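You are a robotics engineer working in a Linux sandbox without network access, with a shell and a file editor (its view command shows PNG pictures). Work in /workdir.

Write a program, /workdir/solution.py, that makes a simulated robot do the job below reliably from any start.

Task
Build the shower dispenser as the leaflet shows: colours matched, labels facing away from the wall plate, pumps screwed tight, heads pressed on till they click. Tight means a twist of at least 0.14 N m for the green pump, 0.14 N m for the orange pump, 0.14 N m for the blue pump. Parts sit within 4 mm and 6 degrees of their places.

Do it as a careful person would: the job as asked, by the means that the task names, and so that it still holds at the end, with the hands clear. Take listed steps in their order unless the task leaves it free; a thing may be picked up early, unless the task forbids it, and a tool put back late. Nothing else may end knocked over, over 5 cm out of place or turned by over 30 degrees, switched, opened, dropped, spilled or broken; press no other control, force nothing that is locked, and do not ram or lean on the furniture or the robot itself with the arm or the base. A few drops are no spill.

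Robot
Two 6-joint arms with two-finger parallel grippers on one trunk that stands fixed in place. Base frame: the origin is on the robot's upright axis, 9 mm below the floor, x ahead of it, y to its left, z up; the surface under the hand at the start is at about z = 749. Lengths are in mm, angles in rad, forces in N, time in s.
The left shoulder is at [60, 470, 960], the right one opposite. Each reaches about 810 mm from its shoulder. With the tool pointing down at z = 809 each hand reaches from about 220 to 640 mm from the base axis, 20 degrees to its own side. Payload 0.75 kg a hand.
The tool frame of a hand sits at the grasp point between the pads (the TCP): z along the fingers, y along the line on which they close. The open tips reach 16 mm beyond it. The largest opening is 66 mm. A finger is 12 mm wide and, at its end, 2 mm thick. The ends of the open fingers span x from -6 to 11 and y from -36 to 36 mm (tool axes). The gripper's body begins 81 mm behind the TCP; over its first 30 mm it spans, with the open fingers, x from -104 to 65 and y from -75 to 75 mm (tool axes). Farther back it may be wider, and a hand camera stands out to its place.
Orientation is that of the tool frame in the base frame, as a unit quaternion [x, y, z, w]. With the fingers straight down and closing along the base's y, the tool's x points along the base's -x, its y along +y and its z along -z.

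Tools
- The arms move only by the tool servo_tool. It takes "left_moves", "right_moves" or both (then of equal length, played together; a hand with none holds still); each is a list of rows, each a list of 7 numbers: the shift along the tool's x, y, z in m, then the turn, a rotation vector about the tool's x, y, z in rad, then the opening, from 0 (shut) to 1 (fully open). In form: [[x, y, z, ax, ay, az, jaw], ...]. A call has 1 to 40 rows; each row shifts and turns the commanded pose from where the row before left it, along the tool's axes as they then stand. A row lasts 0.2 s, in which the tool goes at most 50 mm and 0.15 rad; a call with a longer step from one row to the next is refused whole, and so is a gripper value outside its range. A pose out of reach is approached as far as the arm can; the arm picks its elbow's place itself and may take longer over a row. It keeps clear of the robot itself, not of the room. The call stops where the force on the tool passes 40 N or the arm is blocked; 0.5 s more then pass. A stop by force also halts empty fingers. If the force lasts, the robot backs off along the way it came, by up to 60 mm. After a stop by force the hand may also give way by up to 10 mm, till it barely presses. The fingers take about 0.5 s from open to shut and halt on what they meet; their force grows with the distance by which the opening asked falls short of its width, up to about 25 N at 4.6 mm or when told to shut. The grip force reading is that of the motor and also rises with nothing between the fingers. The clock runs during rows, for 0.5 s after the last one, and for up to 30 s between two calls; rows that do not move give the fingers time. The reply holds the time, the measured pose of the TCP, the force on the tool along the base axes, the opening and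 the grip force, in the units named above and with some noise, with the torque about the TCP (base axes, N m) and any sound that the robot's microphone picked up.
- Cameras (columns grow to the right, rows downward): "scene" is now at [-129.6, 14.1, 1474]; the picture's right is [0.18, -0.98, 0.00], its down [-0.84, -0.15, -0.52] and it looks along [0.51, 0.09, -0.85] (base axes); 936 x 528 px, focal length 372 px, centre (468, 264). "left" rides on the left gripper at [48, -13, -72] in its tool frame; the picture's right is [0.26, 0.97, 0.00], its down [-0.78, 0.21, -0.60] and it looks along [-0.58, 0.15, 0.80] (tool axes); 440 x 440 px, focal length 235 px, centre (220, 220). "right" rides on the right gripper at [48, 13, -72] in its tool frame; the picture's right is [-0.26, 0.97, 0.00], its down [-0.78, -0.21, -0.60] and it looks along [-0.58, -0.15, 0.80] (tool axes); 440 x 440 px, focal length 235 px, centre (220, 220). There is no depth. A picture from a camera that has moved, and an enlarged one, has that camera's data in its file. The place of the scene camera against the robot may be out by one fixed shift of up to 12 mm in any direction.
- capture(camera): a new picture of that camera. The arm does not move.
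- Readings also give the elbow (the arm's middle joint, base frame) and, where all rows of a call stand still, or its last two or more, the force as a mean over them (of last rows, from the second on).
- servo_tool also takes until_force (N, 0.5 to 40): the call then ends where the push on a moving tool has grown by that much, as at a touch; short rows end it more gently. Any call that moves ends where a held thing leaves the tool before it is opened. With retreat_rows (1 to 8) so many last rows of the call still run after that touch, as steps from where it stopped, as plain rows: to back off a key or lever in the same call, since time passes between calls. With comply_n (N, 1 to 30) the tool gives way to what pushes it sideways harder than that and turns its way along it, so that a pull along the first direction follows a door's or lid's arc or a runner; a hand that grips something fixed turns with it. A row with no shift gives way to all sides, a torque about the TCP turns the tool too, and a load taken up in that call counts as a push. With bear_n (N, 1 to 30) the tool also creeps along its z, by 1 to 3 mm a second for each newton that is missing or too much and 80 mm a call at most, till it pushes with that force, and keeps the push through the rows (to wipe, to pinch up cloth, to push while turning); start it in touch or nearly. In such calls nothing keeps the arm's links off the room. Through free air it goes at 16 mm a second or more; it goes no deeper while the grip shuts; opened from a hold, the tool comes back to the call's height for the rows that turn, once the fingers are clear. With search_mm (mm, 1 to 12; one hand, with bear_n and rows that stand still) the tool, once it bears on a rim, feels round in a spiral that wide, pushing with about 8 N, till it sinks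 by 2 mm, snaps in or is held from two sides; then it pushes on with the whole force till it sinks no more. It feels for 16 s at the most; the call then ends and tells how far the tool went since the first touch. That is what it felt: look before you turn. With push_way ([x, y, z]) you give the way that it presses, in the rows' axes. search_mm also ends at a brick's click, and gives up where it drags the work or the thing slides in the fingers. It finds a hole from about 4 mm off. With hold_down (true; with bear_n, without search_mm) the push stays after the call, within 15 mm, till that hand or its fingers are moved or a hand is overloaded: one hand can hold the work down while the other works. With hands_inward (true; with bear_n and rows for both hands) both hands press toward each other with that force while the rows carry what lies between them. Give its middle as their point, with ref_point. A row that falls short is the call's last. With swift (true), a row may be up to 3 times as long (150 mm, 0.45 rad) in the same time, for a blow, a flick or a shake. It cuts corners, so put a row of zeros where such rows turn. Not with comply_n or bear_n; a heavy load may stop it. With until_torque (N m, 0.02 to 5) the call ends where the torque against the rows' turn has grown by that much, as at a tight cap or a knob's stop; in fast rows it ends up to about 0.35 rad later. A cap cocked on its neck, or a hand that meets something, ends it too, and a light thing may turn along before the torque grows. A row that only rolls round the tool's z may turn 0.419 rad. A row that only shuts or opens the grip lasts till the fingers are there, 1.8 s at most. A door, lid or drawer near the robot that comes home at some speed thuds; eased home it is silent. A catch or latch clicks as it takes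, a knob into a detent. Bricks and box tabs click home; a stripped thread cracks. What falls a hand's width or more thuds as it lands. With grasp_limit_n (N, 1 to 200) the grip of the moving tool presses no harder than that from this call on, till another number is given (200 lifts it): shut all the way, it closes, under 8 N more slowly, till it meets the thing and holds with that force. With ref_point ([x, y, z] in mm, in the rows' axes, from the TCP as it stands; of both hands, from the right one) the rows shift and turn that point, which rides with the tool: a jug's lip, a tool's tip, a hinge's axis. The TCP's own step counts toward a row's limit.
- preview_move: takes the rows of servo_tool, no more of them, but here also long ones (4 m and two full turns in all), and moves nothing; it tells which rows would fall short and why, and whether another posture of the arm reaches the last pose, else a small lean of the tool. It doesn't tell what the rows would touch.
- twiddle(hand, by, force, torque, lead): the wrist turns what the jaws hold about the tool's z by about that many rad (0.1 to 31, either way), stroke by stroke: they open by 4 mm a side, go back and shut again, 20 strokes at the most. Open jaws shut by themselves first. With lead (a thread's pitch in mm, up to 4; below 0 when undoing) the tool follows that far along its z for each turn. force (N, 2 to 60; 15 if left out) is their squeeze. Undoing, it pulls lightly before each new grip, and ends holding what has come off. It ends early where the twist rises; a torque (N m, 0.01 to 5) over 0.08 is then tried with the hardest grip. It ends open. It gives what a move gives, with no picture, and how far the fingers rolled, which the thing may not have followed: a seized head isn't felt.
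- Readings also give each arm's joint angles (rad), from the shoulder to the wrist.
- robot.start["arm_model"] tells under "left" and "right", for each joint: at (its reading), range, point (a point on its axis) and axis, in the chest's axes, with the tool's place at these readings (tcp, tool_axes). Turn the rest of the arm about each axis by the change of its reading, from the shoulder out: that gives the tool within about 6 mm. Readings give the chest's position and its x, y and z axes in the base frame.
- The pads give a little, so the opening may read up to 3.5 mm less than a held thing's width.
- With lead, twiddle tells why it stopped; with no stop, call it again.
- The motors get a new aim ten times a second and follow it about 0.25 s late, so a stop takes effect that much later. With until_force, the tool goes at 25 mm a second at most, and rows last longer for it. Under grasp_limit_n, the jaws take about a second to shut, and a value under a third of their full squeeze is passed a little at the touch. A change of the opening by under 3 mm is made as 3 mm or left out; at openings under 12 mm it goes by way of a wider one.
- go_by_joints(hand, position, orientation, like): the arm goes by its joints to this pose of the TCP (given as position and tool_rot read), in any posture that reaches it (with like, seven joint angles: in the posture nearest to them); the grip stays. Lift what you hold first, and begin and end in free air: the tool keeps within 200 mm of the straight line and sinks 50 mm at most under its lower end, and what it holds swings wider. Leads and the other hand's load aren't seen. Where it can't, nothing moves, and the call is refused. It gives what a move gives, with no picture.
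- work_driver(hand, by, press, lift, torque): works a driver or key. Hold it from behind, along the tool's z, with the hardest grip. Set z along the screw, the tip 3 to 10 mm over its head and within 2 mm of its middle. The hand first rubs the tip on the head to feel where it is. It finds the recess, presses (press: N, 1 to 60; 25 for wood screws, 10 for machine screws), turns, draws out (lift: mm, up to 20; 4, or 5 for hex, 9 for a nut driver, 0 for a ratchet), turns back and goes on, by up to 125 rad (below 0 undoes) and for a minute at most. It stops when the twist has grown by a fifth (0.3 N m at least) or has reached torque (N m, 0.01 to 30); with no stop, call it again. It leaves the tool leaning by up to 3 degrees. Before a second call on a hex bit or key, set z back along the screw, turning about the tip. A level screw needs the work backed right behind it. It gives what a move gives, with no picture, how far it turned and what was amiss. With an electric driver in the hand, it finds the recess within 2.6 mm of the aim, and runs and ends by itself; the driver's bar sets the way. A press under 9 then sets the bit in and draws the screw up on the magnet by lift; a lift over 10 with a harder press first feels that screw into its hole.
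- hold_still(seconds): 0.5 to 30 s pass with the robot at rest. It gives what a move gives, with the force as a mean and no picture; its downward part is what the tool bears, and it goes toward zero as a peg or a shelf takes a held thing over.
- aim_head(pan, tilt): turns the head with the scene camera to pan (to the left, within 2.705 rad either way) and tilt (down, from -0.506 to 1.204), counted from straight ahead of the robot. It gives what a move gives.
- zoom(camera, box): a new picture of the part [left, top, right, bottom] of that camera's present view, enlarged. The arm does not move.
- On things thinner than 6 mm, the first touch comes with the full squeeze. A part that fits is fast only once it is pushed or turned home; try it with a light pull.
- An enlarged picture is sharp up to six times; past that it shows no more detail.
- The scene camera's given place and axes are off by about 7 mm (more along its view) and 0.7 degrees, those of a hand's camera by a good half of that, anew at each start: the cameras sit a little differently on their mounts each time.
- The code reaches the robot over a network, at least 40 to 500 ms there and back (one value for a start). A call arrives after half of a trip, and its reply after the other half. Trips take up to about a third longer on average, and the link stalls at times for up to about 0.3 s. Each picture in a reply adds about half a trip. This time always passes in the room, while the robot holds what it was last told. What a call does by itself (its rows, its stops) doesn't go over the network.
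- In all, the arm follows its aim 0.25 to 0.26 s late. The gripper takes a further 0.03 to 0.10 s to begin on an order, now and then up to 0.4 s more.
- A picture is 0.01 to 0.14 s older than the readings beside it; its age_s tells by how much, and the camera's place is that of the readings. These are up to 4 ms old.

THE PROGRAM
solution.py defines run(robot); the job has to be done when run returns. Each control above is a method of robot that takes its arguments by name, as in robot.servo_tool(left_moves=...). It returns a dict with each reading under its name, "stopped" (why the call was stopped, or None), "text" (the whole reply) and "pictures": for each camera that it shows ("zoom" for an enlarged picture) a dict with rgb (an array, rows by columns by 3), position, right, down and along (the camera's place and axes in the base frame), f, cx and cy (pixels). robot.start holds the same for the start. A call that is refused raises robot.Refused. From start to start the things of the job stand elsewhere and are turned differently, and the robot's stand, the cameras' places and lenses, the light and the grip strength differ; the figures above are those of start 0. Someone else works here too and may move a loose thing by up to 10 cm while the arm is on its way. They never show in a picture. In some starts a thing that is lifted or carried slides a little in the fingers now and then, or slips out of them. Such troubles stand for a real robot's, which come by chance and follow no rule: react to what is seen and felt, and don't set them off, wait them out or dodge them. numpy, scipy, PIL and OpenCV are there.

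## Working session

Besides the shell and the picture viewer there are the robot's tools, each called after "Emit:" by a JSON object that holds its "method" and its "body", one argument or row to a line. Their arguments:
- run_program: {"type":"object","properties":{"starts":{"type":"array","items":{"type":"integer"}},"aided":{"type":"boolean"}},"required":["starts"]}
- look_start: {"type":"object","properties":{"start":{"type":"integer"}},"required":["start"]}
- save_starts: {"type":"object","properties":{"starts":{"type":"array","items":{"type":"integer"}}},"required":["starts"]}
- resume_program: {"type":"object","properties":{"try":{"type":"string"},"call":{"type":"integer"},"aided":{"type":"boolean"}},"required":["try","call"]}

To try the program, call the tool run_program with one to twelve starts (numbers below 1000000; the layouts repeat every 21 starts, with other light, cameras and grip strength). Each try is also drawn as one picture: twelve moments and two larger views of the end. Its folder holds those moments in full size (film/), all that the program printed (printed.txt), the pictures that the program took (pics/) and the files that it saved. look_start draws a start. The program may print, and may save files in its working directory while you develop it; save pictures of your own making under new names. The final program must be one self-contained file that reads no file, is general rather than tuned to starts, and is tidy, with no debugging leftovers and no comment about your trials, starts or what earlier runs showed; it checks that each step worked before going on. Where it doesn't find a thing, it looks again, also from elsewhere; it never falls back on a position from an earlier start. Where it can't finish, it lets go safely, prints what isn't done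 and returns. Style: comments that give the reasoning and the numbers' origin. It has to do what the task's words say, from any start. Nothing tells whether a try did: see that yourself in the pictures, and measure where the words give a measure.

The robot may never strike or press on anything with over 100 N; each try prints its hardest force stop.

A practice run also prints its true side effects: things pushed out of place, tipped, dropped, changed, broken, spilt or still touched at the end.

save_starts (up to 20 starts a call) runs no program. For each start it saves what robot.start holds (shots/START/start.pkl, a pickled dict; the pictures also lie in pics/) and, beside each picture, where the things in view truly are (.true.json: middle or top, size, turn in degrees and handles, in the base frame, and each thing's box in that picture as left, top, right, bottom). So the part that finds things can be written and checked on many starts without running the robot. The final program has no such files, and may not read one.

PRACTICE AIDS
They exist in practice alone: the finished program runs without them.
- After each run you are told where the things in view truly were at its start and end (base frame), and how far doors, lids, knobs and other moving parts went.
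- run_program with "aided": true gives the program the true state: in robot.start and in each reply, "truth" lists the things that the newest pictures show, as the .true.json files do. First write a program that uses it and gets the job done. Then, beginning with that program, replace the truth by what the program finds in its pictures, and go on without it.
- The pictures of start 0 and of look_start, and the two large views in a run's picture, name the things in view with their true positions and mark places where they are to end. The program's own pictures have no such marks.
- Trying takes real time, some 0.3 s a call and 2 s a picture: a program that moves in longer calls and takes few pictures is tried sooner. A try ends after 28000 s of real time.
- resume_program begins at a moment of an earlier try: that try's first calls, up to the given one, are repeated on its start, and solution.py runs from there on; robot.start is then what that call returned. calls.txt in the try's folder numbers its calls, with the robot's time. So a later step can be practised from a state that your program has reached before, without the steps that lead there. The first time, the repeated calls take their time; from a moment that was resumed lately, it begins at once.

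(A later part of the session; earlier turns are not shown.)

```bash
cd /workdir && cat src/65_arm.py src/70_room.py src/75_grasps.py
```

```text
# ---------------------------------------------------------------------------------------------
# Moving an arm
# ---------------------------------------------------------------------------------------------

# A joint stops short of its aim by its friction, and sags under the arm's weight. These figures (rad,
# and rad per N m of weight_torques) were fitted to the readings of moves in free air.
FRICTION = np.array([2.0, 3.9, 3.0, 2.5, 2.8, 2.3]) / 1000
LOAD_FRICTION = np.array([0, 1.45, 1.0, 0, 0, 0]) / 1000
SAG = np.array([0, 2.75, 2.0, 10, 7, 0]) / 1000
STIFFNESS = np.array([43, 265, 227, 10, 37, 10])  # N m per rad
ROW_SHIFT, ROW_TURN, MOST_ROWS = 49.0, 0.147, 40  # just within servo_tool's limits
FAST, SLOW, CREEP = 44.0, 14.0, 6.0               # mm per row


class Setback(Exception):
    """A step went wrong in a way that a fresh look and another try may mend."""


def spaced(side, waypoints, pace):
    """Joint angles along straight lines between waypoints, pace mm of tool travel apart, easing in and out."""
    rows = [0.0]
    for a, b in zip(waypoints, waypoints[1:]):
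        middle = (a + b) / 2
        rate = to_twist(inverse(chain(side, middle)[2]) @ chain(side, middle + (b - a) / 100)[2]) * 100
        turning = max(np.linalg.norm(rate[3:]), abs(b - a).max())
        rows.append(rows[-1] + 1e-6 + max(np.linalg.norm(rate[:3]), 320 * turning) / pace)
    count = int(rows[-1] + 2)
    steps = np.minimum(np.minimum(np.arange(count), np.arange(count)[::-1]) + 1, 3)
    marks = np.cumsum(steps) / steps.sum() * rows[-1]
    return np.array([np.interp(marks, rows, column) for column in np.array(waypoints).T]).T


class Arm:
    """Turns wanted joint readings into servo_tool rows, and keeps the arm's model up to date."""

    def __init__(self, robot, kalman, name):
        self.robot, self.name, self.side = robot, name, 1 if name == "right" else -1
        self.reply, self.jaw, self.held = robot.start, robot.start[name + "_opening"], None
        self.model = ArmModel(kalman, self.side, self._angles())
        self.way, self.aim = np.zeros(6), self.q  # which way each joint last turned, and what it was told
        data = robot.capture(camera=name)["pictures"][name]
        mount = inverse(chain(self.side, self.q)[2]) @ camera_pose(data)
        self.camera = Camera(kalman, name, data, mount, [2.5, 2.5, 3.5, 0.006, 0.006, 0.006], self.model)

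    @property
    def q(self):
        return self.model.q

    @property
    def opening(self):
        return self.reply[self.name + "_opening"]

    def _angles(self):
        """The joint readings, which are rounded to 1 mrad, sharpened by the finer reading of the position."""
        q = np.delete(self.reply[self.name + "_joint angles"], 2)
        points, axes, tool = chain(self.side, q)
        miss = self.reply[self.name + "_position"] - tool[:3, 3]
        return q + 0.7 * np.linalg.pinv(np.cross(axes, tool[:3, 3] - points).T) @ miss

    def _aim_for(self, q, push=0.0):
        """What to tell the joints so that they come to q, there pushing down with this force."""
        torques = weight_torques(self.side, q)
        points, axes, tool = chain(self.side, q)
        pushing = -push * np.cross(axes, tool[:3, 3] - points)[:, 2] / 1000
        way = np.clip(pushing / 0.5, -1, 1) if push else self.way
        return q + way * (FRICTION + LOAD_FRICTION * abs(torques - pushing)) - SAG * torques + pushing / STIFFNESS

    def take_reply(self, reply, touching=False):
        """Takes in the readings. Rows are steps from an aim that cannot be read; in free air the readings tell it."""
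        self.reply = reply
        self.model.moved_to(self._angles())
        self.camera.opening = self.opening
        if not touching:
            self.aim = self._aim_for(self.q)

    def play(self, path, touching=False, pushes=0.0, **options):
        """Runs through these joint angles, a row each. Returns why the robot stopped, if it did."""
        rows, last = [], self.q
        for q, push in zip(path, np.broadcast_to(pushes, len(path))):
            moved = abs(q - last) > 5e-4
            self.way, last = np.where(moved, np.sign(q - last), self.way), np.where(moved, q, last)
            aim = self._aim_for(q, push)
            step = to_twist(inverse(chain(self.side, self.aim)[2]) @ chain(self.side, aim)[2])
            count = int(max(np.linalg.norm(step[:3]) / ROW_SHIFT, np.linalg.norm(step[3:]) / ROW_TURN)) + 1
            tools = [chain(self.side, between)[2] for between in np.linspace(self.aim, aim, count + 1)]
            for a, b in zip(tools, tools[1:]):
                step = to_twist(inverse(a) @ b)
                rows.append(np.r_[step[:3] / 1000, step[3:], self.jaw / FULL_OPENING].tolist())
            self.aim = aim
        for first in range(0, len(rows), MOST_ROWS):
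            reply = self.robot.servo_tool(**{self.name + "_moves": rows[first:first + MOST_ROWS]}, **options)
            if reply["stopped"]:
                break
        trace("play", self, path[-1], reply, touching)
        self.take_reply(reply, touching and not reply["stopped"])
        return reply["stopped"]

    def move(self, waypoints, pace, touching=False):
        """Goes through these joint angles; any stop on the way is a setback."""
        if stopped := self.play(spaced(self.side, [self.q, *waypoints], pace), touching):
            raise Setback(f"the {self.name} arm was stopped: {stopped}")

    def line_to(self, tool):
        """Waypoints, 15 mm apart, on the straight line to a true pose of the tool."""
        start = self.model.pose
        twist = to_twist(inverse(start) @ tool)
        shares = np.linspace(0, 1, int(np.linalg.norm(twist[:3]) / 15) + 2)[1:]
        return [np.clip(self.model.solve(start @ from_twist(share * twist)), JOINT_LOW - 0.08, JOINT_HIGH + 0.04)
                for share in shares]

    def nearest(self, tool, point, wrist_only=False):
        """Joint angles that bring a point of the tool, and less exactly its attitude, to a pose close by.

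        A big joint that turns back lands a millimetre off, so small corrections are left to the wrist.
        """
        now, rows = self.model.locate()
        weigh = np.diag([1, 1, 0.4, 60, 60, 80]) @ adjoint(shift(*-carry(now, point)) @ now)
        effect, miss = weigh @ rows[:, self.model.slot][:, ArmModel.OFFSET], weigh @ to_twist(inverse(now) @ tool)
        options = []
        for used in itertools.product((0, not wrist_only), repeat=3):
            change = np.linalg.lstsq(effect * (*used, 1, 1, 1), miss, rcond=1e-4)[0]
            doubt = (change * self.way < -5e-4) * (0.6, 1.2, 1.2, 0.2, 0.2, 0)
            options.append((np.linalg.norm(np.r_[effect @ change - miss, doubt]), self.q + change))
        return min(options, key=lambda option: option[0])[1]

    def set_jaw(self, opening):
        self.jaw = min(opening, FULL_OPENING)
        rows = [[0] * 6 + [self.jaw / FULL_OPENING]] * 2
        self.take_reply(self.robot.servo_tool(**{self.name + "_moves": rows}), touching=True)

    def balls(self, q):
        """Balls in the map that cover the hand, its load and the forearm at these angles."""
        points, tool = self.model.true_chain(q)
        balls = hand_balls(self.opening if self.held else max(self.opening, self.jaw))
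        if self.held:
            skin = carry(self.held.local, self.held.shape.skin)
            balls = np.vstack([balls, np.c_[skin, np.zeros(len(skin))]])
        forearm = np.c_[np.linspace(points[3], points[2], 7), np.full(7, 42)]
        return np.vstack([np.c_[carry(tool, balls[:, :3]), balls[:, 3]], forearm])

# ---------------------------------------------------------------------------------------------
# Keeping clear
# ---------------------------------------------------------------------------------------------

ROOMY = 30.0  # a clearance beyond which more makes no difference


def placed_balls(poses, balls):
    """Centres of the balls (or points) at each of an array of poses."""
    return np.einsum("...ij,nj->...ni", poses[..., :3, :3], balls[:, :3]) + poses[..., None, :3, 3]


def clearance(items, centres, radii):
    """The least gap, up to ROOMY, between each set of balls (the last axis) and the (shape, pose) items."""
    flat, radii = centres.reshape(-1, 3), np.broadcast_to(radii, centres.shape[:-1]).ravel()
    gaps, low, high = np.full(len(flat), ROOMY), flat.min(0, initial=FAR), flat.max(0, initial=-FAR)
    for shape, T in items:
        middle = carry(T, shape.middle)
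        if np.linalg.norm(np.clip(middle, low, high) - middle) < shape.reach + radii.max(initial=0) + ROOMY:
            local = carry(inverse(T), flat)
            outside = abs(local - shape.middle) - (shape.corners[-1] - shape.middle)
            near = np.flatnonzero(np.maximum(np.maximum(outside[:, 0], outside[:, 1]), outside[:, 2]) - radii < gaps)
            gaps[near] = np.minimum(gaps[near], shape.distance(local[near]) - radii[near])
    return gaps.reshape(centres.shape[:-1]).min(-1)


def raised(q, angle):
    """The posture with the arm swung up about the shoulder, and the hand pointing about as before."""
    return np.clip(q + angle * np.array([0, -1, 0, 0, np.cos(q[3]), 0]), np.minimum(q, JOINT_LOW), np.maximum(q, JOINT_HIGH))


class Room:
    """What the arms have to keep clear of: table, deck, leaflet, the things in the map, and each other."""

    def __init__(self, sight, arms):
        self.sight, self.arms = sight, arms
        self.fixtures = [(DECK, np.eye(4))]

    def fence_off_leaflet(self):
        """The leaflet leans back behind all the things, so a leaning wall just beyond the farthest keeps it safe."""
        far = max(carry(part.pose, part.shape.skin)[:, 0].max() for part in self.sight.known())
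        self.fixtures[1:] = [(LEAFLET, self.sight.table.pose @ shift(x=max(far, 610) + 25) @ turn("y", 0.42))]

    def items(self, *ignored):
        return self.fixtures + [(part.shape, part.pose) for part in self.sight.known()
                                if part.holder is None and part not in ignored]

    def gaps(self, arm, path):
        """The arm's clearance at each of these joint angles."""
        balls = np.array([arm.balls(q) for q in path])
        centres, radii = balls[..., :3], balls[..., 3]
        gaps = np.minimum(clearance(self.items(), centres, radii),
                          (centres[..., 2] - radii).min(1) - self.sight.table.pose[2, 3])
        other = next(other for other in self.arms if other is not arm)
        for *centre, radius in other.balls(other.q):
            if radius > 20:
                gaps = np.minimum(gaps, (np.linalg.norm(centres - centre, axis=2) - radii).min(1) - radius - 15)
        return gaps

    def route(self, arm, goal):
        """Waypoints to the goal: the lowest arch that keeps well clear, or else the one that comes nearest to that."""
        first, last = self.gaps(arm, [arm.q, goal])
        best = -np.inf, None
        for up, down in sorted(itertools.product((0, 0.12, 0.27, 0.45, 0.7), repeat=2), key=sum):
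            waypoints = [raised(arm.q, up), raised(goal, down), goal]
            path = spaced(arm.side, [arm.q, *waypoints], 20)
            # Close to either end no more room can be asked for than there is at that end.
            steps = 2.0 * np.arange(len(path))
            wanted = np.minimum(np.minimum(min(first, 0.6 * first) + steps, min(last, 0.6 * last) + steps[::-1]), 25)
            spare = (self.gaps(arm, path) - wanted).min()
            if spare > -1:
                return waypoints
            best = max(best, (spare, waypoints), key=lambda option: option[0])
        if best[0] < -15:
            raise Setback(f"the {arm.name} arm has no clear way")
        return best[1]

# ---------------------------------------------------------------------------------------------
# Choosing arm and grasp, and places to set a part down where one grasp cannot do it all
# ---------------------------------------------------------------------------------------------

SPARE_OPENING = 13.0  # beyond a part's width, to take it and to let it go
LIFT = 20.0          # straight up from the table
HEAVY_REACH = 590.0  # with the hand farther out than this, the shoulder is too weak to lift the bracket
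RELAY_COST = 4.0


class Grasp:
    """The tool's pose in a part's frame, the width between the fingers there, and how much it is disliked."""

    def __init__(self, tool, width, cost):
        self.tool, self.width, self.cost = tool, width, cost
        self.opening = min(width + SPARE_OPENING, FULL_OPENING)


def pinches(frame, width, depth, tilts, cost=0.0, floor=-FAR):
    """Grasps that close along a frame's y axis, tilted (in degrees) about that axis from straight down.

    The tips reach up to depth beyond the frame's origin, but their corners stay above the floor.
    """
    grasps = []
    for tilt, flip in itertools.product(np.radians(tilts), (0, np.pi)):
        deepest = (frame[2, 3] - floor - 6 * abs(np.sin(tilt))) / max(np.cos(tilt), 0.1)
        tool = frame @ turn("y", np.pi + tilt) @ turn("z", flip) @ shift(-TIP_SIDE, 0, min(depth, deepest) - TIP_REACH)
        grasps.append(Grasp(tool, width, cost))
    return grasps


def grasps_for(kind):
    across, leaning = turn("z", np.pi / 2), np.arange(-60, 61, 10)
    if kind == "bottle":
        tilts = np.arange(-90, 91, 15)
        return (pinches(shift(z=101), 46, 17, tilts) + pinches(shift(z=101) @ across, 52, 17, tilts, 0.5)
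                + [grasp for a in full_circle(16)[:8]
                   for grasp in pinches(shift(z=133) @ turn("z", a), 24, 11, (-85, -65, -45, 45, 65, 85), 5, SHOULDER + 3)])
    if kind == "bracket":
        return pinches(shift(0, 30.5, 54), 3, 16, np.arange(-70, 71, 10), 0, LIP + 3)
    if kind == "plate":
        return [grasp for x in (-25, 0, 25) for grasp in pinches(shift(x, 0, 9), 54, 9, leaning, abs(x) / 12, 2)]
    if kind == "collar":
        return pinches(shift(z=5), 37, 4, leaning, 0, 1.2)
    if kind == "pump":
        return pinches(shift(z=10.5), 34, 10, np.arange(-120, 121, 10))
    return pinches(shift(z=10) @ across, 22, 8, leaning, 0, 2.5)


def equivalents(part, T):
    """The poses at which the part looks just as it does at T, keeping a round part's y axis level."""
    if not part.round:
        return np.array([T @ turn("z", a) for a in full_circle(2 if part.kind == "plate" else 1)])
    row, count = (0, 24) if abs(T[2, 2]) > 0.97 else (2, 2)
    return np.array([T @ turn("z", np.arctan2(T[row, 1], T[row, 0]) + a) for a in full_circle(count)])


def backed_off(tools, distance):
    """The tool's pose drawn back half along its fingers and half upwards."""
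    moved = tools.copy()
    moved[..., :3, 3] += distance * unit(np.array([0, 0, 1]) - tools[..., :3, 2])
    return moved


def strain(q):
    """A cost that grows near the ends of the joints' ranges, and with a rolled forearm, which sags."""
    margin = np.maximum(np.minimum(q - JOINT_LOW, JOINT_HIGH - q), 0)
    return 1.5 * np.exp(-margin / 0.12).sum(-1) + 0.3 * abs(q[..., 3])


def reach_costs(arm, part, tools, travel):
    """Cost of holding the part with the tool at these poses and straight above them; infinite out of reach."""
    q = arm.model.solve(np.array([shift(z=height) @ tools for height in (0, travel / 2, travel)]))
    possible = within_range(q).all(0) & (abs(np.diff(q, axis=0)).max((0, -1)) < 0.25 + travel / 400)
    if part.kind == "bracket" and travel:
        hand = tools[..., :2, 3] - 100 * tools[..., :2, 2]
        possible &= np.linalg.norm(hand - arm.model.shoulder[:2, 3], axis=-1) < HEAVY_REACH
    return np.where(possible, strain(q).max(0) + 2 * (1 + tools[..., 2, 2]), np.inf)


class Place:
    """A pose for a part on some base, the height from which it goes straight down there, and a dislike."""

    def __init__(self, base, local, travel=LIFT, cost=0.0):
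        self.base, self.local, self.travel, self.cost = base, local, travel, cost

    @property
    def pose(self):
        return self.base.pose @ self.local


class Planner:
    """The cheapest way of one part to a goal, as a chain of grasps with stops on the table between them."""

    def __init__(self, room, part, goals, grasps):
        self.room, self.part, self.goals, self.grasps = room, part, goals, grasps
        self.tools = np.array([grasp.tool for grasp in grasps])
        self.dislike = np.array([grasp.cost for grasp in grasps])
        self.openings = np.array([grasp.opening for grasp in grasps])
        self.items, self.table = room.items(part), room.sight.table.pose

    def costs(self, place):
        """Cost for each arm, equivalent pose and grasp of having the hand at this place, things in the way included."""
        tools = equivalents(self.part, place.pose)[:, None] @ self.tools
        costs = np.array([reach_costs(arm, self.part, tools, place.travel) for arm in self.room.arms])
        for opening in np.unique(self.openings):
            chosen, balls = np.isfinite(costs).any(0) & (self.openings == opening), hand_balls(opening)
            centres = placed_balls(np.array([backed_off(tools[chosen], distance) for distance in (0, 20, 45)]), balls)
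            gap = clearance(self.items, centres, balls[:, 3]).min(0)
            above = (centres[0, ..., 2] - balls[:, 3]).min(-1) - self.table[2, 3]
            costs[:, chosen] += np.where((gap > 0) & (above > -1.5), 3 * np.exp(-abs(gap) / 3), np.inf)
        return costs

    def spots(self):
        """Free places on the table; those with more room round them are liked better."""
        part, sight = self.part, self.room.sight
        headings = full_circle({"collar": 1, "bracket": 24}.get(part.kind, 12))
        poses = np.array([shift(x, y) @ turn("z", a) @ part.rests[0]
                          for x, y, a in grid(np.arange(270, 600, 40), np.arange(-440, 441, 55), headings)])
        skin = placed_balls(self.table @ poses, part.shape.skin[::max(1, len(part.shape.skin) // 60)])
        gaps = np.minimum(clearance(self.items, skin, 15) + 15, sight.inside_rim(skin).min(1) - 40)
        return [Place(sight.table, T, cost=4 * np.exp(-(gap - 15) / 10)) for T, gap in zip(poses, gaps) if gap > 15]

    def cheapest(self, first_costs):
        """Given the costs (arms x grasps) of getting hold of the part: the arm's number, the grasp's
        number, and the place to take it next."""
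        goal_costs = np.array([self.costs(goal).min(1) + goal.cost for goal in self.goals])
        places, onward = self.goals, goal_costs
        if not (first_costs + self.dislike + goal_costs).min() < first_costs.min() + goal_costs.min() + RELAY_COST:
            spots = self.spots()
            places, onward = self.goals + spots, self._with_stops(first_costs, goal_costs, spots)
        total = first_costs + self.dislike + onward
        if not np.isfinite(total.min()):
            raise Setback(f"no grasp takes the {self.part.name} to its place")
        place, arm, grasp = np.unravel_index(total.argmin(), total.shape)
        return arm, grasp, places[place]

    def _with_stops(self, first_costs, goal_costs, spots):
        """Cost to the end by way of each goal and spot, with up to three stops. Spots are first rated by
        reach alone; the dearer test for things in the way is made only for those on the best chain."""
        tools = np.array([equivalents(self.part, spot.pose) for spot in spots])[:, :, None] @ self.tools
        hand = hand_balls(FULL_OPENING)
        low = (placed_balls(tools[0], hand)[..., 2] - hand[:, 3]).min(-1) < self.table[2, 3] - 1.5
        costs = np.full((len(spots), 2, *low.shape), np.inf)
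        for number, arm in enumerate(self.room.arms):
            costs[:, number, ~low] = reach_costs(arm, self.part, tools[:, ~low], LIFT)
        costs, fees, tested = costs.min(2), np.array([spot.cost + RELAY_COST for spot in spots]), set()
        while True:
            levels = [np.concatenate([goal_costs, np.full(costs.shape, np.inf)])]
            for _ in range(3):
                from_spot = fees + (costs + self.dislike + levels[0].min(0)).min((1, 2))
                levels.insert(0, np.concatenate([goal_costs, costs + from_spot[:, None, None]]))
            holding, chain_of_spots = first_costs, set()
            for onward in levels:
                spot = (holding + self.dislike + onward).min((1, 2)).argmin() - len(self.goals)
                if spot < 0:
                    break
                holding = costs[spot]
                chain_of_spots.add(spot)
            if chain_of_spots <= tested:
                return levels[0]
            for spot in chain_of_spots - tested:
                costs[spot] = self.costs(spots[spot]).min(1)
            tested |= chain_of_spots
```

```bash
cd /workdir && cat src/80_handler.py src/90_job.py
```

```text
# ---------------------------------------------------------------------------------------------
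# Finding, taking and putting parts
# ---------------------------------------------------------------------------------------------

READY = 75.0  # the hand looks at a part from this far back before it takes it, and after it has let go


def facing(arm, waist, radius, height, tilt=0.0, swing=0.0, roll=0.0):
    """Joint angles with the tool at a radius from the shoulder, tilted outwards from straight down."""
    tool = (shift(60, -470 * arm.side, height) @ turn("z", arm.side * waist) @ shift(x=radius)
            @ turn("z", arm.side * swing) @ turn("y", np.pi - tilt) @ turn("z", arm.side * roll))
    return joints_for(arm.side, tool)


class Handler:
    """Finds parts, takes them and puts them down, one arm at a time."""

    def __init__(self, robot):
        self.robot, self.kalman = robot, Filter()
        self.sight = Sight(robot, self.kalman)
        self.parts, self.table = self.sight.parts, self.sight.table
        self.arms = [Arm(robot, self.kalman, name) for name in ("left", "right")]
        self.room = Room(self.sight, self.arms)

    def park(self, arm):
        """Takes the arm out to its own side, clear of the work and of the scene camera's view."""
        parked = facing(arm, -0.62, 295, 1060)
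        if abs(arm.q - parked)[:3].max() > 0.1:
            arm.move(self.room.route(arm, parked), FAST)

    def travel(self, arm, q):
        for other in self.arms:
            if other is not arm:
                self.park(other)
        arm.move(self.room.route(arm, np.clip(q, JOINT_LOW, JOINT_HIGH)), FAST)

    @staticmethod
    def settle(arm, tool, within, point=(0, 0, TIP_REACH)):
        """Comes to a pose in stages, and corrects until a point of the tool is that close across the table."""
        back = unit(arm.model.pose[:3, 3] - tool[:3, 3])
        arm.move(arm.line_to(shift(*8 * back) @ tool), SLOW)
        for distance in (3, 0, 0, 0, 0) if within < 1 else (0, 0, 0):
            arm.move([arm.nearest(shift(*distance * back) @ tool, point)], CREEP)
            miss = carry(arm.model.pose, point) - carry(tool, point)
            trace("say", "      settle", miss)
            if distance == 0 and np.linalg.norm(miss * (1, 1, 0.3)) < within:
                break

    def look(self, arm, touched=(), close_on=None, parts=None):
        """Brings the map up to date with a picture from the hand. Returns it, and the verdict on each part."""
        picture = self.sight.picture(arm.camera, close_on)
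        verdicts = {}
        for part in sorted(parts or self.sight.known(), key=lambda part: part in touched):
            stirs = (GRIPPED, SLIPPED) if part.holder else (TOUCHED if part in touched else STILL, MOVED)
            verdicts[part] = self.sight.follow(arm.camera, picture, part, stirs)
        trace("look", self, arm, verdicts)
        return picture, verdicts

    def survey(self):
        """Looks the whole table over with the scene camera, for parts that are new or have moved."""
        for arm in self.arms:
            self.park(arm)
        sight = self.sight
        if sight.scene is None:
            sight.aim_scene_camera()
        picture = sight.panorama()
        verdicts = {part: part.known and sight.follow(sight.scene, picture, part) for part in self.parts.values()}
        # A part that is half hidden is found once the thing in front of it is in the map.
        for part in 2 * list(self.parts.values()):
            if not verdicts[part] and sight.find(sight.scene, picture, part):
                verdicts[part] = True
        for part, verdict in verdicts.items():
            part.known = verdict is not False
        trace("look", self, None, verdicts)

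    def calibrate(self, arm):
        """Looks at the table in five unlike postures, which sorts out the errors of the arm and its camera."""
        height = self.table.pose[2, 3] + 215
        for waist, radius, tilt, swing, roll in ((0.2, 340, 0, 0, -0.3), (0.95, 430, 0.25, -0.9, 1.3),
                                                 (0.7, 520, 0, 0, 2.6), (0.6, 590, 0.55, 0.8, -0.4),
                                                 (0.15, 470, 0.1, 0, -1.9)):
            self.travel(arm, facing(arm, waist, radius, height, tilt, swing, roll))
            picture, _ = self.look(arm)
            for part in self.parts.values():
                if not part.known:
                    self.sight.find(arm.camera, picture, part)

    def view(self, points, distance, shunned=(), arms=None):
        """Takes a hand to where its camera sees most of these points, away from the shunned eyes. Returns the arm."""
        middle, options = points.mean(0), []
        attitudes = np.array([turn("z", a) @ turn("y", np.pi - tilt) @ turn("z", roll)
                              for a, tilt, roll in grid(full_circle(12), (0.1, 0.45, 0.8), full_circle(8))])
        for arm in arms or self.arms:
            # The middle is to show above the fingertips, a quarter of the way down the picture.
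            tools = attitudes.copy()
            tools[:, :3, 3] = middle - tools[:, :3, :3] @ carry(arm.camera.local, distance * unit(np.array([0, -0.35, 1])))
            q = arm.model.solve(tools)
            costs = strain(q) + 0.5 * np.linalg.norm((q - arm.q) * (2, 1, 1, 1, 1, 0.6), axis=1)
            options += [(costs[k], arm, tools[k]) for k in np.flatnonzero(within_range(q))]
        balls, items, best = hand_balls(FULL_OPENING), self.room.items(), (np.inf, None, None)
        for cost, arm, tool in sorted(options, key=lambda option: option[0]):
            eye, centres = tool @ arm.camera.local, carry(tool, balls[:, :3])
            cost += sum(6 * np.exp(-np.linalg.norm(eye[:3, 3] - old) / (0.5 * distance)) for old in shunned)
            if (cost < best[0] and (centres[:, 2] - balls[:, 3]).min() > self.table.pose[2, 3] + 25
                    and clearance(items, centres, balls[:, 3]) > 25):
                seen = arm.camera.framed(carry(inverse(eye), points)) & self.sight.unhidden(eye[:3, 3], points)
                best = min(best, (cost + 10 * (1 - seen.mean()), arm, tool), key=lambda option: option[0])
        _, arm, tool = best
        if arm is None:
            raise Setback("no hand can get a view")
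        arm.jaw = FULL_OPENING
        self.travel(arm, arm.model.solve(tool))
        return arm

    def confirm(self, arm, part):
        """Looks for the part where the hand expects it, and failing that all over the picture."""
        picture, verdicts = self.look(arm, [part])
        if verdicts[part] or self.look(arm, [part], carry(part.pose, part.shape.corners * 1.5))[1][part]:
            return True
        if not self.sight.find(arm.camera, picture, part, any_rest=True):
            raise Setback(f"the {part.name} is not where it was")
        return False

    def pick(self, part, goals, travel=LIFT):
        """Takes the part with the arm and grasp that best get it to one of the goals, and lifts it."""
        seen = False
        for _ in range(6):
            planner = Planner(self.room, part, goals, grasps_for(part.kind))
            poses = equivalents(part, part.pose)
            tools = poses[:, None] @ planner.tools
            costs = planner.costs(Place(part, np.eye(4), travel))
            # Once the hand is there, it keeps its grasp unless another is much better.
            costs += [(2 if seen else 0.2) * np.linalg.norm(arm.model.solve(backed_off(tools, READY)) - arm.q, axis=-1)
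                      for arm in self.arms]
            number, choice, _ = planner.cheapest(costs.min(1))
            arm, grasp, spin = self.arms[number], planner.grasps[choice], costs[number, :, choice].argmin()
            tool = tools[spin, choice]
            ready = np.clip(arm.model.solve(backed_off(tool, READY)), JOINT_LOW, JOINT_HIGH)
            trace("plan", self, part, arm, grasp, tool, costs[number, spin, choice])
            if seen and abs(ready - arm.q).max() < 0.15:
                break
            arm.jaw = FULL_OPENING
            self.travel(arm, ready)
            seen = self.confirm(arm, part)
        else:
            raise Setback(f"the {part.name} does not keep still")

        self.kalman.redefine(part.slot, adjoint(inverse(poses[spin]) @ part.pose) @ part.rows)
        part.local = poses[spin]
        arm.jaw = grasp.opening
        self.settle(arm, backed_off(tool, 36 if part.kind in ("bottle", "bracket") else 24), 1.5)
        arm.move(arm.line_to(backed_off(tool, 8)), SLOW)
        arm.move(arm.line_to(tool), CREEP, touching=True)
        arm.set_jaw(0)
        trace("gripped", self, part, arm, grasp)
        if not max(grasp.width - 5, 0.3) < arm.opening < grasp.width + 3:
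            arm.set_jaw(grasp.opening)
            arm.move(arm.line_to(backed_off(tool, READY)), SLOW)
            raise Setback(f"the fingers missed the {part.name}")
        self.kalman.loosen([part], shift(*tool[:3, 3]), [2, 2, 0.5, 0.005, 0.005, 0.1])
        self.kalman.hand_over(part, arm.model)
        arm.held = part
        arm.move(arm.line_to(shift(z=travel + 15) @ tool), SLOW)
        self.check_grip(arm)
        return arm

    def check_grip(self, arm, touched=(), close_on=None, parts=None):
        """Sees how the part sits in the fingers, and that it still does."""
        verdicts = self.look(arm, touched, close_on, parts)[1]
        if verdicts[arm.held] is False:
            raise Setback(f"the {arm.held.name} has slipped")
        return verdicts

    def bring(self, part, goals, travel=LIFT):
        """Gets the part to just above one of the goals. Returns the arm that holds it, and the place."""
        for _ in range(5):
            arm = self.pick(part, goals, travel)
            number, held = self.arms.index(arm), Grasp(inverse(part.local), arm.opening, 0)
            planner = Planner(self.room, part, goals, [held, *grasps_for(part.kind)])
            first_costs = np.full((2, len(planner.grasps)), np.inf)
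            first_costs[number, 0] = 0
            chosen = planner.cheapest(first_costs)[2]
            wanted = equivalents(part, chosen.pose)[planner.costs(chosen)[number, :, 0].argmin()]
            place = Place(chosen.base, inverse(chosen.base.pose) @ wanted, chosen.travel)
            trace("bring", self, part, arm, place, chosen in goals)
            self.travel(arm, arm.model.solve(self.above(arm, place, place.travel + 25)))
            if chosen in goals:
                return arm, place
            self.set_down(arm, place)
            travel = LIFT
        raise Setback(f"the {part.name} gets no nearer to its place")

    @staticmethod
    def above(arm, place, height):
        """The tool's pose with its load this high above a place."""
        return shift(z=height) @ place.pose @ inverse(arm.held.local)

    def set_down(self, arm, place):
        """Stands the held part on the table."""
        part = arm.held
        self.check_grip(arm)
        self.settle(arm, self.above(arm, place, 10), 2, part.local[:3, 3])
        arm.move(arm.line_to(self.above(arm, place, -1)), CREEP, touching=True)
        self.release(arm)
        self.sight.lay(part, part.rests[0], FLAT)
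        self.withdraw(arm)
        self.confirm(arm, part)

    def release(self, arm):
        part, arm.held = arm.held, None
        self.kalman.hand_over(part, None)
        self.kalman.loosen([part], part.pivot, [1.5, 1.5, 3, 0.04, 0.04, 0.03])
        arm.set_jaw(arm.opening + SPARE_OPENING)

    @staticmethod
    def withdraw(arm):
        arm.move(arm.line_to(backed_off(arm.model.pose, READY)), SLOW)

# ---------------------------------------------------------------------------------------------
# The job
# ---------------------------------------------------------------------------------------------

class Builder(Handler):

    def work_places(self):
        """Places for the bracket at which one hand can point straight down over every pocket."""
        bracket = self.parts["bracket", METAL]
        poses = np.array([shift(x, y) @ turn("z", a)
                          for x, y, a in grid(np.arange(280, 560, 20), np.arange(-440, 441, 20), full_circle(24))])
        pockets = placed_balls(poses, np.array([(x, 0, 0) for x in STATION.values()]))
        radii = np.array([np.linalg.norm(pockets - (60, y, 0), axis=-1) for y in (470, -470)])
        near, far = radii.max(2).min(0), radii.max(2).max(0)
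        keep = (near < 500) & (radii.min((0, 2)) > 300)
        poses, cost = poses[keep], (np.maximum(far - 700, 0) / 40)[keep]
        skin = placed_balls(self.table.pose @ poses, grid(np.linspace(-118, 118, 9), (-32, 0, 32), (10,)))
        gaps = np.minimum(clearance(self.room.items(bracket), skin, 25) + 25, self.sight.inside_rim(skin).min(1) - 40)
        plate = self.parts["plate", METAL]
        gaps = np.minimum(gaps, clearance([(plate.shape, plate.pose)], skin, 70) + 25)
        cost = cost + 8 * np.exp(-(gaps - 20) / 15)
        return [Place(self.table, poses[k], cost=cost[k]) for k in np.argsort(cost)[:20] if gaps[k] > 15]

    @staticmethod
    def height(part, place):
        return part.pose[2, 3] - place.pose[2, 3]

    def feed(self, arm, place, entry, level, slack):
        """Lowers the held part until its section at this level is in an opening that it meets at the entry height."""
        part = arm.held
        for attempt in range(8):
            arm.move(arm.line_to(self.above(arm, place, entry + 10)), SLOW)
            self.check_grip(arm, [place.base])
            if part.shape.reach < 40:
                self.check_grip(arm, [place.base], carry(part.pose, part.shape.corners * 1.4))
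            point, tool = carry(part.local, (0, 0, level)), self.above(arm, place, entry + 3)
            for _ in range(4):
                arm.move([arm.nearest(tool, point)], CREEP)
                if np.linalg.norm((carry(arm.model.pose, point) - carry(tool, point)) * (1, 1, 0.2)) < slack:
                    break
            arm.move([arm.nearest(self.above(arm, place, entry - 8), point)], CREEP, touching=True)
            self.check_grip(arm, parts=[part])
            trace("say", "FEED", part.name, part.pose[:3, 3] - place.pose[:3, 3] - (0, 0, entry), np.degrees(lean(part.pose)).round(1))
            if self.height(part, place) + lean(part.pose) * (75 if part.kind == "plate" else 12) < entry - 3:
                return
        raise Setback(f"the {part.name} does not go in")

    def fit(self, part, place, entries, slack, drop=0):
        arm, place = self.bring(part, [place])
        trace("stage", self, part.name + " above")
        for entry, level in entries:
            self.feed(arm, place, entry, level, slack)
        arm.move(arm.line_to(self.above(arm, place, drop)), CREEP, touching=True)
        trace("say", "DOWN", part.pose[:3, 3] - place.pose[:3, 3])
        self.release(arm)
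        self.withdraw(arm)
        self.look(arm, [part, place.base])
        trace("say", "RESULT", part.name, to_twist(inverse(place.pose) @ part.pose) * (1, 1, 1, 57, 57, 57))
        trace("stage", self, part.name)

    def build(self):
        self.survey()
        self.room.fence_off_leaflet()
        for arm in self.arms[::-1]:
            self.calibrate(arm)
        trace("stage", self, "calibrated")
        bracket = self.parts["bracket", METAL]
        self.set_down(*self.bring(bracket, self.work_places()))
        trace("stage", self, "bracket")
        for colour, x in STATION.items():
            self.fit(self.parts["bottle", colour], Place(bracket, shift(x, POCKET_Y, FLOOR), 35), [(LIP - FLOOR, 0)], 1.2)
        self.fit(self.parts["plate", METAL], Place(bracket, shift(0, POCKET_Y, FLOOR + SHOULDER - PLATE_UNDERSIDE), 45),
                 [(MOUTH - SHOULDER, PLATE_UNDERSIDE)], 0.7)
        for colour in COLOURS:
            self.fit(self.parts["collar", colour], Place(self.parts["bottle", colour], shift(z=119), 30), [(26, 0)], 0.5, 1)
        for colour in COLOURS:
            self.fit(self.parts["pump", colour], Place(self.parts["bottle", colour], shift(z=136), 125), [(121, TUBE_END), (36, -27)], 1)


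def run(robot):
    Builder(robot).build()
```

```bash
cd /workdir && cat dev/hook.py dev/build.py dev/g.sh dev/sub.py; cat dev/e9.py dev/e13.py; ls dev; ls
```

```text
# ---- dev hooks ----
import pickle, time, traceback, os
np.set_printoptions(precision=1, suppress=True, linewidth=200)
_D = dict(calls=0, pics=0, log=[], fits=[], truth={}, t=0, fl=[])
_COL = {'shampoo':1,'conditioner':2,'body':3,'green':1,'orange':2,'blue':3,'dispenser':METAL,'neck':METAL}
_F = None
def say(*a):
    global _F
    if _F is None: _F = open('trace.txt', 'w', buffering=1)
    print('%3d %5.0f' % (_D['calls'], _D['t']), *a, file=_F)
def _deg(v): return np.r_[v[:3], np.degrees(v[3:])]
def _nm(p): return (p.name[0] if p.material <= 3 else '') + p.kind[:2]
class _Logged:
    def __init__(s, robot): s._r = robot; s.start = robot.start; s.Refused = robot.Refused
    def __getstate__(s): return {'x': 1}
    def __setstate__(s, d): pass
    def __getattr__(s, n):
        if n.startswith('_'): raise AttributeError(n)
        def f(**k):
            _D['calls'] += 1
            r = getattr(s._r, n)(**k); _D['t'] = r.get('t', _D['t'])
            for t in r.get('truth', []) or []:
                w = t['name'].split()
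                if w[-1] != 'leaflet': _D['truth'][w[-1], _COL[w[0]]] = dict(t, call=_D['calls'])
            _D['log'].append((n, k, {a: b for a, b in r.items() if a != 'pictures'}))
            extra = [l for l in r['text'].split('\n') if not l.startswith(('t:', 'left_', 'right_', 'chest', 'head pan', 'left joints', 'right joints'))]
            if n not in ('capture', 'zoom') and (extra or r['stopped']): say('   <', n, r['stopped'], extra)
            return r
        return f
def trace(kind, *a):
    if kind == 'raw':
        pic, bal, f, c, fg = a; pic.id = '%03d' % _D['calls']; os.makedirs('bal', exist_ok=True)
        cv2.imwrite('bal/%s.png' % pic.id, np.clip(bal * 120 + .5, 0, 255).astype(np.uint8), [cv2.IMWRITE_PNG_COMPRESSION, 1]); pic.args = (f, c, fg)
    elif kind in ('follow', 'found'):
        cam, pic, part, fit = a
        if fit.seen > 0:
            names = {id(p.shape): k for k, p in _D['H'].parts.items()}
            _D['fits'].append(dict(kind=kind, pic=pic.id, args=pic.args, cam=cam.name, part=(part.kind, part.material), guess=fit.guess, cov=fit.covariance, pose=fit.pose, held=part.holder is not None,
                quality=fit.quality, seen=fit.seen, surprise=fit.surprise, campose=cam.pose, q=cam.holder.q if cam.holder else None, others=[(names.get(id(s)), T) for s, T in fit.others]))
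            if fit.seen > 40: _D['fl'].append('%s%s:%.2f' % ('+' if kind == 'found' else '', _nm(part), fit.quality) + ('!%.0f' % fit.surprise if fit.surprise > 12 else ''))
    elif kind == 'look':
        H, arm, v = a
        say('  look', arm.name[0] if arm else 's', ' '.join(_D['fl']), *(['LOST', [_nm(p) for p in v if v[p] is False]] if False in v.values() else []), *(['in hand', _deg(to_twist(inverse(_D['G']) @ inverse(arm.held.local)))] if arm and arm.held else [])); _D['fl'].clear()
    elif kind == 'play':
        arm, q, r, touching = a; qr = np.delete(r[arm.name + '_joint angles'], 2); A = chain(arm.side, q)[2]; B = chain(arm.side, qr)[2]
        _D['log'][-1][2].update(want=q, aim=arm.aim.copy(), way=arm.way.copy(), touching=touching)
        say('    mv', arm.name[0], 'T' if touching else ' ', B[:3, 3].round(0), 'miss', B[:3, 3] - A[:3, 3], ((qr - q) * 1e3).round().astype(int), 'F', np.round(r[arm.name + '_ft_force']).astype(int), 'op', r[arm.name + '_opening'])
    elif kind == 'plan':
        H, part, arm, g, tool, c = a
        say(' plan', part.name, arm.name, 'w', g.width, 'at', tool[:3, 3], 'tilt %.0f' % np.degrees(np.pi - lean(tool)), 'q', arm.model.solve(tool), 'cost %.1f' % c)
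    elif kind == 'gripped':
        H, part, arm, g = a; _D['G'] = g.tool; say(' gripped', part.name, arm.opening, 'of', g.width, 'force', arm.reply[arm.name + '_gripper_force'])
    elif kind == 'bring':
        H, part, arm, place, goal = a; say(' bring', part.name, 'GOAL' if goal else 'relay', place.pose[:3, 3], '%.0f' % np.degrees(heading(place.pose)))
    elif kind == 'stage':
        H, name = a; say('STAGE', name, 'cpu %.0f' % time.process_time()); 
        try: pickle.dump(_dump(H), open('state_%03d.pkl' % _D['calls'], 'wb'))
        except Exception as e: say('no state', e)
    elif kind == 'say': say(' ', *a)
def _dump(o, memo=None):
    import io
    class P(pickle.Pickler):
        def persistent_id(s, x):
            if isinstance(x, _Logged): return 'robot'
            if isinstance(x, type) and globals().get(x.__name__) is x and x.__name__ != 'Rotation': return x.__name__
            for n in ('DECK', 'LEAFLET'):
                if x is globals()[n]: return n
    b = io.BytesIO(); P(b).dump(o); return b.getvalue()
def _load(path, robot):
    import io
    class U(pickle.Unpickler):
        def persistent_load(s, n): return robot if n == 'robot' else globals()[n]
    return U(io.BytesIO(pickle.load(open(path, 'rb')))).load()
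_init = Handler.__init__
def _init2(s, robot): _D['H'] = s; _init(s, robot)
Handler.__init__ = _init2
_run = run
def run(robot):
    robot = _Logged(robot)
    try: (globals().get('experiment') or _run)(robot)
    except Exception: say(traceback.format_exc()); print(traceback.format_exc()[-700:])
    finally: pickle.dump(dict(log=_D['log'], fits=_D['fits']), open('log.pkl', 'wb'))

def resume(robot, path):
    H = _load('/workdir/runs/' + path, robot); _D['H'] = H; _D['calls'] = int(path[-7:-4]); _D['G'] = np.eye(4)
    for p, q in zip(H.parts.values(), make_parts(Filter()).values()): p.shape = q.shape
    return H
"""build.py [final | experiment-file]"""
import sys,glob,re
s=''.join(open(f).read().rstrip('\n')+'\n\n' for f in sorted(glob.glob('/workdir/src/*.py')))
s=re.sub(r'\n{4,}','\n\n\n',s).rstrip('\n')+'\n'
if sys.argv[1:]==['final']:
    s=re.sub(r'^ *trace\(.*\)\n','',s,flags=re.M)
else:
    s+=open('/workdir/dev/hook.py').read()
    for f in sys.argv[1:]: s+=open(f).read()
compile(s,'solution.py','exec'); open('/workdir/solution.py','w').write(s); print(len(s.split('\n')),'lines')
#!/bin/bash
# g.sh run [pattern]
r=$(ls -d /workdir/runs/*$1* | tail -1); grep -E "${2:-FEED|DOWN|RESULT|LOST|STAGE|gripped|bring|Setback|Error|  <}" $r/trace.txt | cut -c1-${W:-200}
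def sub(f,a,b):
    f='/workdir/'+f; s=open(f).read(); assert s.count(a)==1,(f,a,s.count(a)); open(f,'w').write(s.replace(a,b))
def tr(*k): t=_D['truth'].get(k); return t and (t['centre'],t['yaw'],t['tilt'],t['call'])
def experiment(robot):
    self=resume(robot,'025_start0/state_402.pkl'); arm=self.arms[0]; bracket=self.parts['bracket',METAL]
    group=[p for p in self.parts.values() if p.kind in('bracket','plate','bottle','collar') or (p.kind=='pump' and p.material!=BLUE)]
    tq=lambda:np.array(arm.reply['left_wrist_torque'])@chain(-1,arm.q)[2][:3,2]
    def roll(a,step,**k):
        n=int(a/step+.99); T=arm.model.pose; q1=arm.nearest(shift(z=-3*a/6.28)@T,(0,0,10)) if a>1 else arm.q.copy(); q1[5]=arm.q[5]+arm.side*a
        return arm.play(np.linspace(arm.q,q1,n+1)[1:],touching=True,**k)
    for colour in (GREEN,):
        pump=self.parts['pump',colour]; bottle=self.parts['bottle',colour]
        def top():
            tools=np.array([shift(*carry(pump.pose,(0,0,20.5)))@turn('z',a)@turn('y',np.pi) for a in full_circle(72)])
            return tools[abs(arm.model.solve(tools)[:,5]+arm.side*2.85).argmin()]
        arm.jaw=66; self.travel(arm,arm.model.solve(shift(z=50)@top())); self.look(arm,[pump])
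        for stroke in range(5):
            arm.jaw=48; arm.move(arm.line_to(shift(z=6)@top()),SLOW)
            for _ in range(2): arm.move([arm.nearest(top(),(0,0,10))],CREEP)
            arm.set_jaw(0); say('TW grip',arm.opening,tq()); done=False
            if stroke<2: roll(5.7,.145,until_torque=.1); say('TW',arm.q[5],tq())
            else:
                while arm.q[5]>-2 and not done:
                    s=roll(.6,.05,until_torque=.08); say('TW %.3f %.3f'%(arm.q[5],tq()),s); done=bool(s)
                if done:
                    for i in range(40):
                        r=robot.servo_tool(left_moves=[[0,0,0,0,0,.02,0]]); arm.take_reply(r,True); say('TW %.3f %.3f'%(arm.q[5],tq()))
                        if i%8==7: robot.capture(camera='left'); say('RES',tr('pump',colour),tr('bottle',colour),tr('bracket',METAL))
            arm.set_jaw(48); arm.take_reply(arm.reply); arm.move(arm.line_to(shift(z=35)@arm.model.pose),SLOW)
            self.kalman.loosen(group,bracket.pivot,TOUCHED); self.kalman.loosen([pump],pump.pivot,[1,1,3,.03,.03,0]); self.look(arm,[pump])
            say('RES',carry(inverse(bottle.pose),pump.pose[:3,3]),tr('pump',colour),tr('bottle',colour),tr('bracket',METAL)); trace('stage',self,'tw')
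            if done: break
            arm.move([arm.model.solve(shift(z=35)@top())],FAST)
def tr(*k): t=_D['truth'].get(k); return t and (t['centre'],t['yaw'],t['tilt'],t['foot_top_z'])
def experiment(robot):
    self=resume(robot,'032_start0/state_478.pkl'); bracket=self.parts['bracket',METAL]; arm=self.arms[0]
    colour=GREEN; pump=self.parts['pump',colour]; bottle=self.parts['bottle',colour]; part=self.parts['head',colour]; _D['G']=inverse(part.local)
    T=shift(*carry(pump.pose,(0,0,STEM_TOP)))@turn('z',heading(bracket.pose)); place=Place(pump,inverse(pump.pose)@T,10)
    off=lambda:_deg(to_twist(inverse(place.pose)@part.pose))
    self.release(arm); arm.move(arm.line_to(shift(z=45)@arm.model.pose),SLOW)
    self.kalman.pin(part,pump,place.local,[.3,.3,5,.05,.05,1])
    self.look(arm,[part]); say('RES',off(),tr('head',1),tr('pump',1)); trace('stage',self,'loose')
    tool=shift(*carry(part.pose,(0,0,HEAD_TOP)))@turn('z',heading(arm.model.pose@turn('y',np.pi)))@turn('y',np.pi)@shift(-TIP_SIDE,0,-TIP_REACH); pt=(TIP_SIDE,0,TIP_REACH)
    arm.set_jaw(6); self.settle(arm,shift(z=3)@tool,1,pt)
    arm.move([arm.nearest(shift(z=-1)@tool,pt)],CREEP,touching=True)
    tool=shift(*(carry(arm.model.pose,pt)-carry(tool,pt)))@tool
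    for push in (4,8,12,16,20,24,28,32,36,40):
        T=shift(z=arm.model.pose[2,3]-tool[2,3])@tool
        q=np.r_[arm.model.solve(T)[:3],arm.nearest(T,pt,True)[3:]]
        s=arm.play([q]*2,touching=True,pushes=(push-2,push)); robot.capture(camera='scene')
        say('RES',push,carry(arm.model.pose,pt)-carry(tool,pt),(arm.q-arm.aim)*1e3,arm.reply['left_ft_force'],tr('head',1),tr('pump',1)[:3])
        if s: break
    arm.play([q]*4,touching=True,pushes=(24,16,8,1))
    arm.move(arm.line_to(shift(z=45)@tool),SLOW); arm.set_jaw(50); self.kalman.pin(part,pump,place.local,[.3,.3,5,.02,.02,1]); self.kalman.loosen([part],part.pivot,[0,0,4,0,0,0])
    self.look(arm,[part]); say('RES',off(),tr('head',1),tr('pump',1)); trace('stage',self,'pressed')
    self.settle(arm,shift(z=-13)@tool,1,pt); arm.set_jaw(0)
    for i in range(5):
        r=robot.servo_tool(left_moves=[[0,0,0,0,0,.06,0]]); robot.capture(camera='left'); say('RES',r['left_wrist_torque'],tr('head',1),tr('pump',1))
ba.pkl
ba.py
ba2.py
build.py
crop.py
dims.json
e1.py
e10.py
e11.py
e12.py
e13.py
e2.py
e3.py
e4.py
e5.py
e6.py
e7.py
e8.py
e9.py
g.sh
hook.py
kin0.py
lay.py
lib.py
mont.py
show.py
sub.py
t1.py
t10.py
t11.py
t12.py
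t13.py
t14.py
t15.py
t2.py
t3.py
t4.py
t5.py
t6.py
t7.py
t8.py
t9.py
vis0.py
dev
layouts.py
pics
runs
shots
solution.py
src
start0
```

```bash
cd /workdir && cat dev/e10.py dev/e11.py dev/e12.py dev/lay.py dev/show.py; ls shots runs 2>/dev/null | head -80
```

```text
def tr(*k): t=_D['truth'].get(k); return t and (t['centre'],t['yaw'])
def experiment(robot):
    self=resume(robot,'027_start0/state_440.pkl'); arm=self.arms[0]; bracket=self.parts['bracket',METAL]
    tq=lambda:np.array(arm.reply['left_wrist_torque'])@chain(-1,arm.q)[2][:3,2]
    colour=GREEN; pump=self.parts['pump',colour]; bottle=self.parts['bottle',colour]
    def top():
        tools=np.array([shift(*carry(pump.pose,(0,0,21.5)))@turn('z',a)@turn('y',np.pi) for a in full_circle(72)])
        return tools[abs(arm.model.solve(tools)[:,5]+arm.side*2.85).argmin()]
    arm.move([arm.model.solve(shift(z=35)@top())],FAST)
    arm.jaw=48; arm.move(arm.line_to(shift(z=6)@top()),SLOW)
    for _ in range(2): arm.move([arm.nearest(top(),(0,0,10))],CREEP)
    arm.set_jaw(0); say('TW grip',arm.opening,tq(),arm.reply['left_ft_force'],arm.reply['left_position'])
    arm.play([arm.q]*3,touching=True,pushes=[3,6,8]); say('TW push',tq(),arm.reply['left_ft_force'],arm.reply['left_position'])
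    def roll(a,n=1):
        r=robot.servo_tool(left_moves=[[0,0,0,0,0,a/n,0]]*n+[[0]*7]*3); arm.take_reply(r,True); robot.capture(camera='left'); p,b=tr('pump',colour),tr('bottle',colour)
        say('TW %.3f %.3f'%(arm.q[5],tq()),arm.reply['left_ft_force'],arm.reply['left_position'],(p[1]-b[1])%360,b[1],tr('bracket',METAL)[1])
    for i in range(3): roll(.55,5)
    for i in range(30): roll(.05)
    say('TW',_D['truth']['pump',1])
def tr(*k): t=_D['truth'].get(k); return t and (t['centre'],t['yaw'],t['tilt'],t['foot_top_z'])
def experiment(robot):
    self=resume(robot,'027_start0/state_440.pkl'); bracket=self.parts['bracket',METAL]
    colour=GREEN; pump=self.parts['pump',colour]; bottle=self.parts['bottle',colour]; part=self.parts['head',colour]
    T=shift(*carry(pump.pose,(0,0,STEM_TOP)))@turn('z',heading(bracket.pose))
    arm,place=self.bring(part,[Place(pump,inverse(pump.pose)@T,10)]); trace('stage',self,'head above')
    off=lambda:np.r_[part.pose[:3,3]-place.pose[:3,3],np.degrees(lean(part.pose))]
    box=lambda:carry(part.pose,part.shape.corners*1.6)
    self.check_grip(arm,[pump])
    self.check_grip(arm,[pump],np.vstack([box(),carry(pump.pose,grid((-17,17),(-17,17),(0,40)))]))
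    arm.move(arm.line_to(self.above(arm, place, 10)), SLOW)
    pt=part.local[:3,3]
    for i in range(25):
        T=self.above(arm,place,2.5)
        if i: arm.move([arm.nearest(shift(z=4)@T,pt)],CREEP)
        for n in range(4):
            arm.move([arm.nearest(T,pt)],CREEP); miss=carry(arm.model.pose,pt)-carry(T,pt)
            if np.linalg.norm(miss*(1,1,.2))<.7: break
        if i==0: trace('stage',self,'head near')
        pre=off()
        arm.move([arm.nearest(self.above(arm, place, -3.5),pt)],CREEP,touching=True)
        if i%5==0: self.check_grip(arm,parts=[part]); say('RES',tr('head',1),tr('pump',1))
        say('RES',pre,off(),arm.reply['left_ft_force'])
def experiment(robot):
    self=resume(robot,'029_start0/state_469.pkl'); arm,other=self.arms; part=arm.held
    self.travel(arm,facing(arm,0.95,570,1060,1.5,0.45,0))
    Handler.park=lambda *a:None
    eye=carry(part.pose,(0,0,-190)); best=None
    for a,t,r in grid(full_circle(24),np.arange(0,2,.15),full_circle(12)):
        T=turn('z',a)@turn('y',np.pi-t)@turn('z',r); T[:3,3]=eye-T[:3,:3]@other.camera.local[:3,3]
        q=other.model.solve(T); p=carry(inverse(T@other.camera.local),part.pose[:3,3]); c=np.linalg.norm(unit(p)-unit(np.array([0,-.4,1])))
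        if within_range(q) and (best is None or c<best[0]): best=c,q
    say(best); self.travel(other,best[1])
    self.look(other,close_on=carry(part.pose,part.shape.corners),parts=[part])
    self.sight.picture(other.camera)
from lib import *
import json
def truth_of(s):
    T={}
    for f in glob.glob(f'/workdir/shots/{s}/pics/*.true.json'):
        j=json.load(open(f)); j=j if isinstance(j,list) else j['things']
        for t in j: T[tkey(t)]=t
    return T
if __name__=='__main__':
    print(list(truth_of(0).values())[8])
    ims=[]
    for s in range(20):
        d=pickle.load(open(f'shots/{s}/start.pkl','rb'))['pictures']['scene']; T=truth_of(s); z=T['bracket',METAL]['foot_top_z'][0] if ('bracket',METAL) in T else 741
        g=grid(np.arange(830,170,-3.),np.arange(690,-690,-3.)); P=carry(inverse(camera_pose(d)),np.c_[g,0*g[:,0]+z+8]); uv=(P[:,:2]/P[:,2:]*d['f']+(d['cx'],d['cy'])).reshape(220,460,2).astype(np.float32)
        im=cv2.remap(d['rgb'],uv,None,cv2.INTER_LINEAR)
        for y in(470,-470):
            cv2.circle(im,(int((690-y)/3),int((830-60)/3)),int(560/3),(255,255,0),1)
        cv2.putText(im,str(s),(4,20),0,.7,(255,0,0),2); ims.append(im)
    mont(ims,4)
"""show.py run scale cols pic... ; prefix r = refit with present code, p = plain"""
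from lib import *
run,D=load(sys.argv[1]); sc=float(sys.argv[2]); ims=[]
for a in sys.argv[4:]:
    n='%03d'%int(a.lstrip('rp')); F={f['part']:f for f in D['fits'] if f['pic']==n}
    pic=load_pic(run,next(iter(F.values())) if F else dict(pic=n,args=(1,(0,0)))); im=to_im(pic,sc)
    for k,f in F.items():
        if a[0]=='p': break
        T=f['pose']
        if a[0]=='r':
            fit=Fit(pic,SHAPES[k],f['guess'],f['cov'],others_of(f)); T=fit.pose; print(n,k,'%.2f -> %.2f'%(f['quality'],fit.quality),'seen %.0f sur %.0f'%(fit.seen,fit.surprise))
        draw(im,pic,SHAPES[k],T,others_of(f),sc)
    cv2.putText(im,n,(4,16),0,.6,(255,0,0),2); ims.append(im)
mont(ims,int(sys.argv[3]))
runs:
002_start1
003_start1
004_start1
005_start0
005_start1
006_start1
006_start5
007_start12
007_start14
007_start2
007_start3
007_start4
007_start9
008_start0
008_start1
009_start11
009_start6
010_start0
011_start0
012_start0
013_start0
013_start6
014_start0
014_start6
015_start1
016_start6
017_start0
018_start0
019_start0
020_start0
021_start0
022_start0
023_start0
024_start0
025_start0
026_start0
027_start0
028_start0
029_start0
030_start0
031_start0
032_start0
033_start0

shots:
0
1
10
11
12
13
14
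15
16
17
18
19
2
3
4
5
6
7
8
9
```

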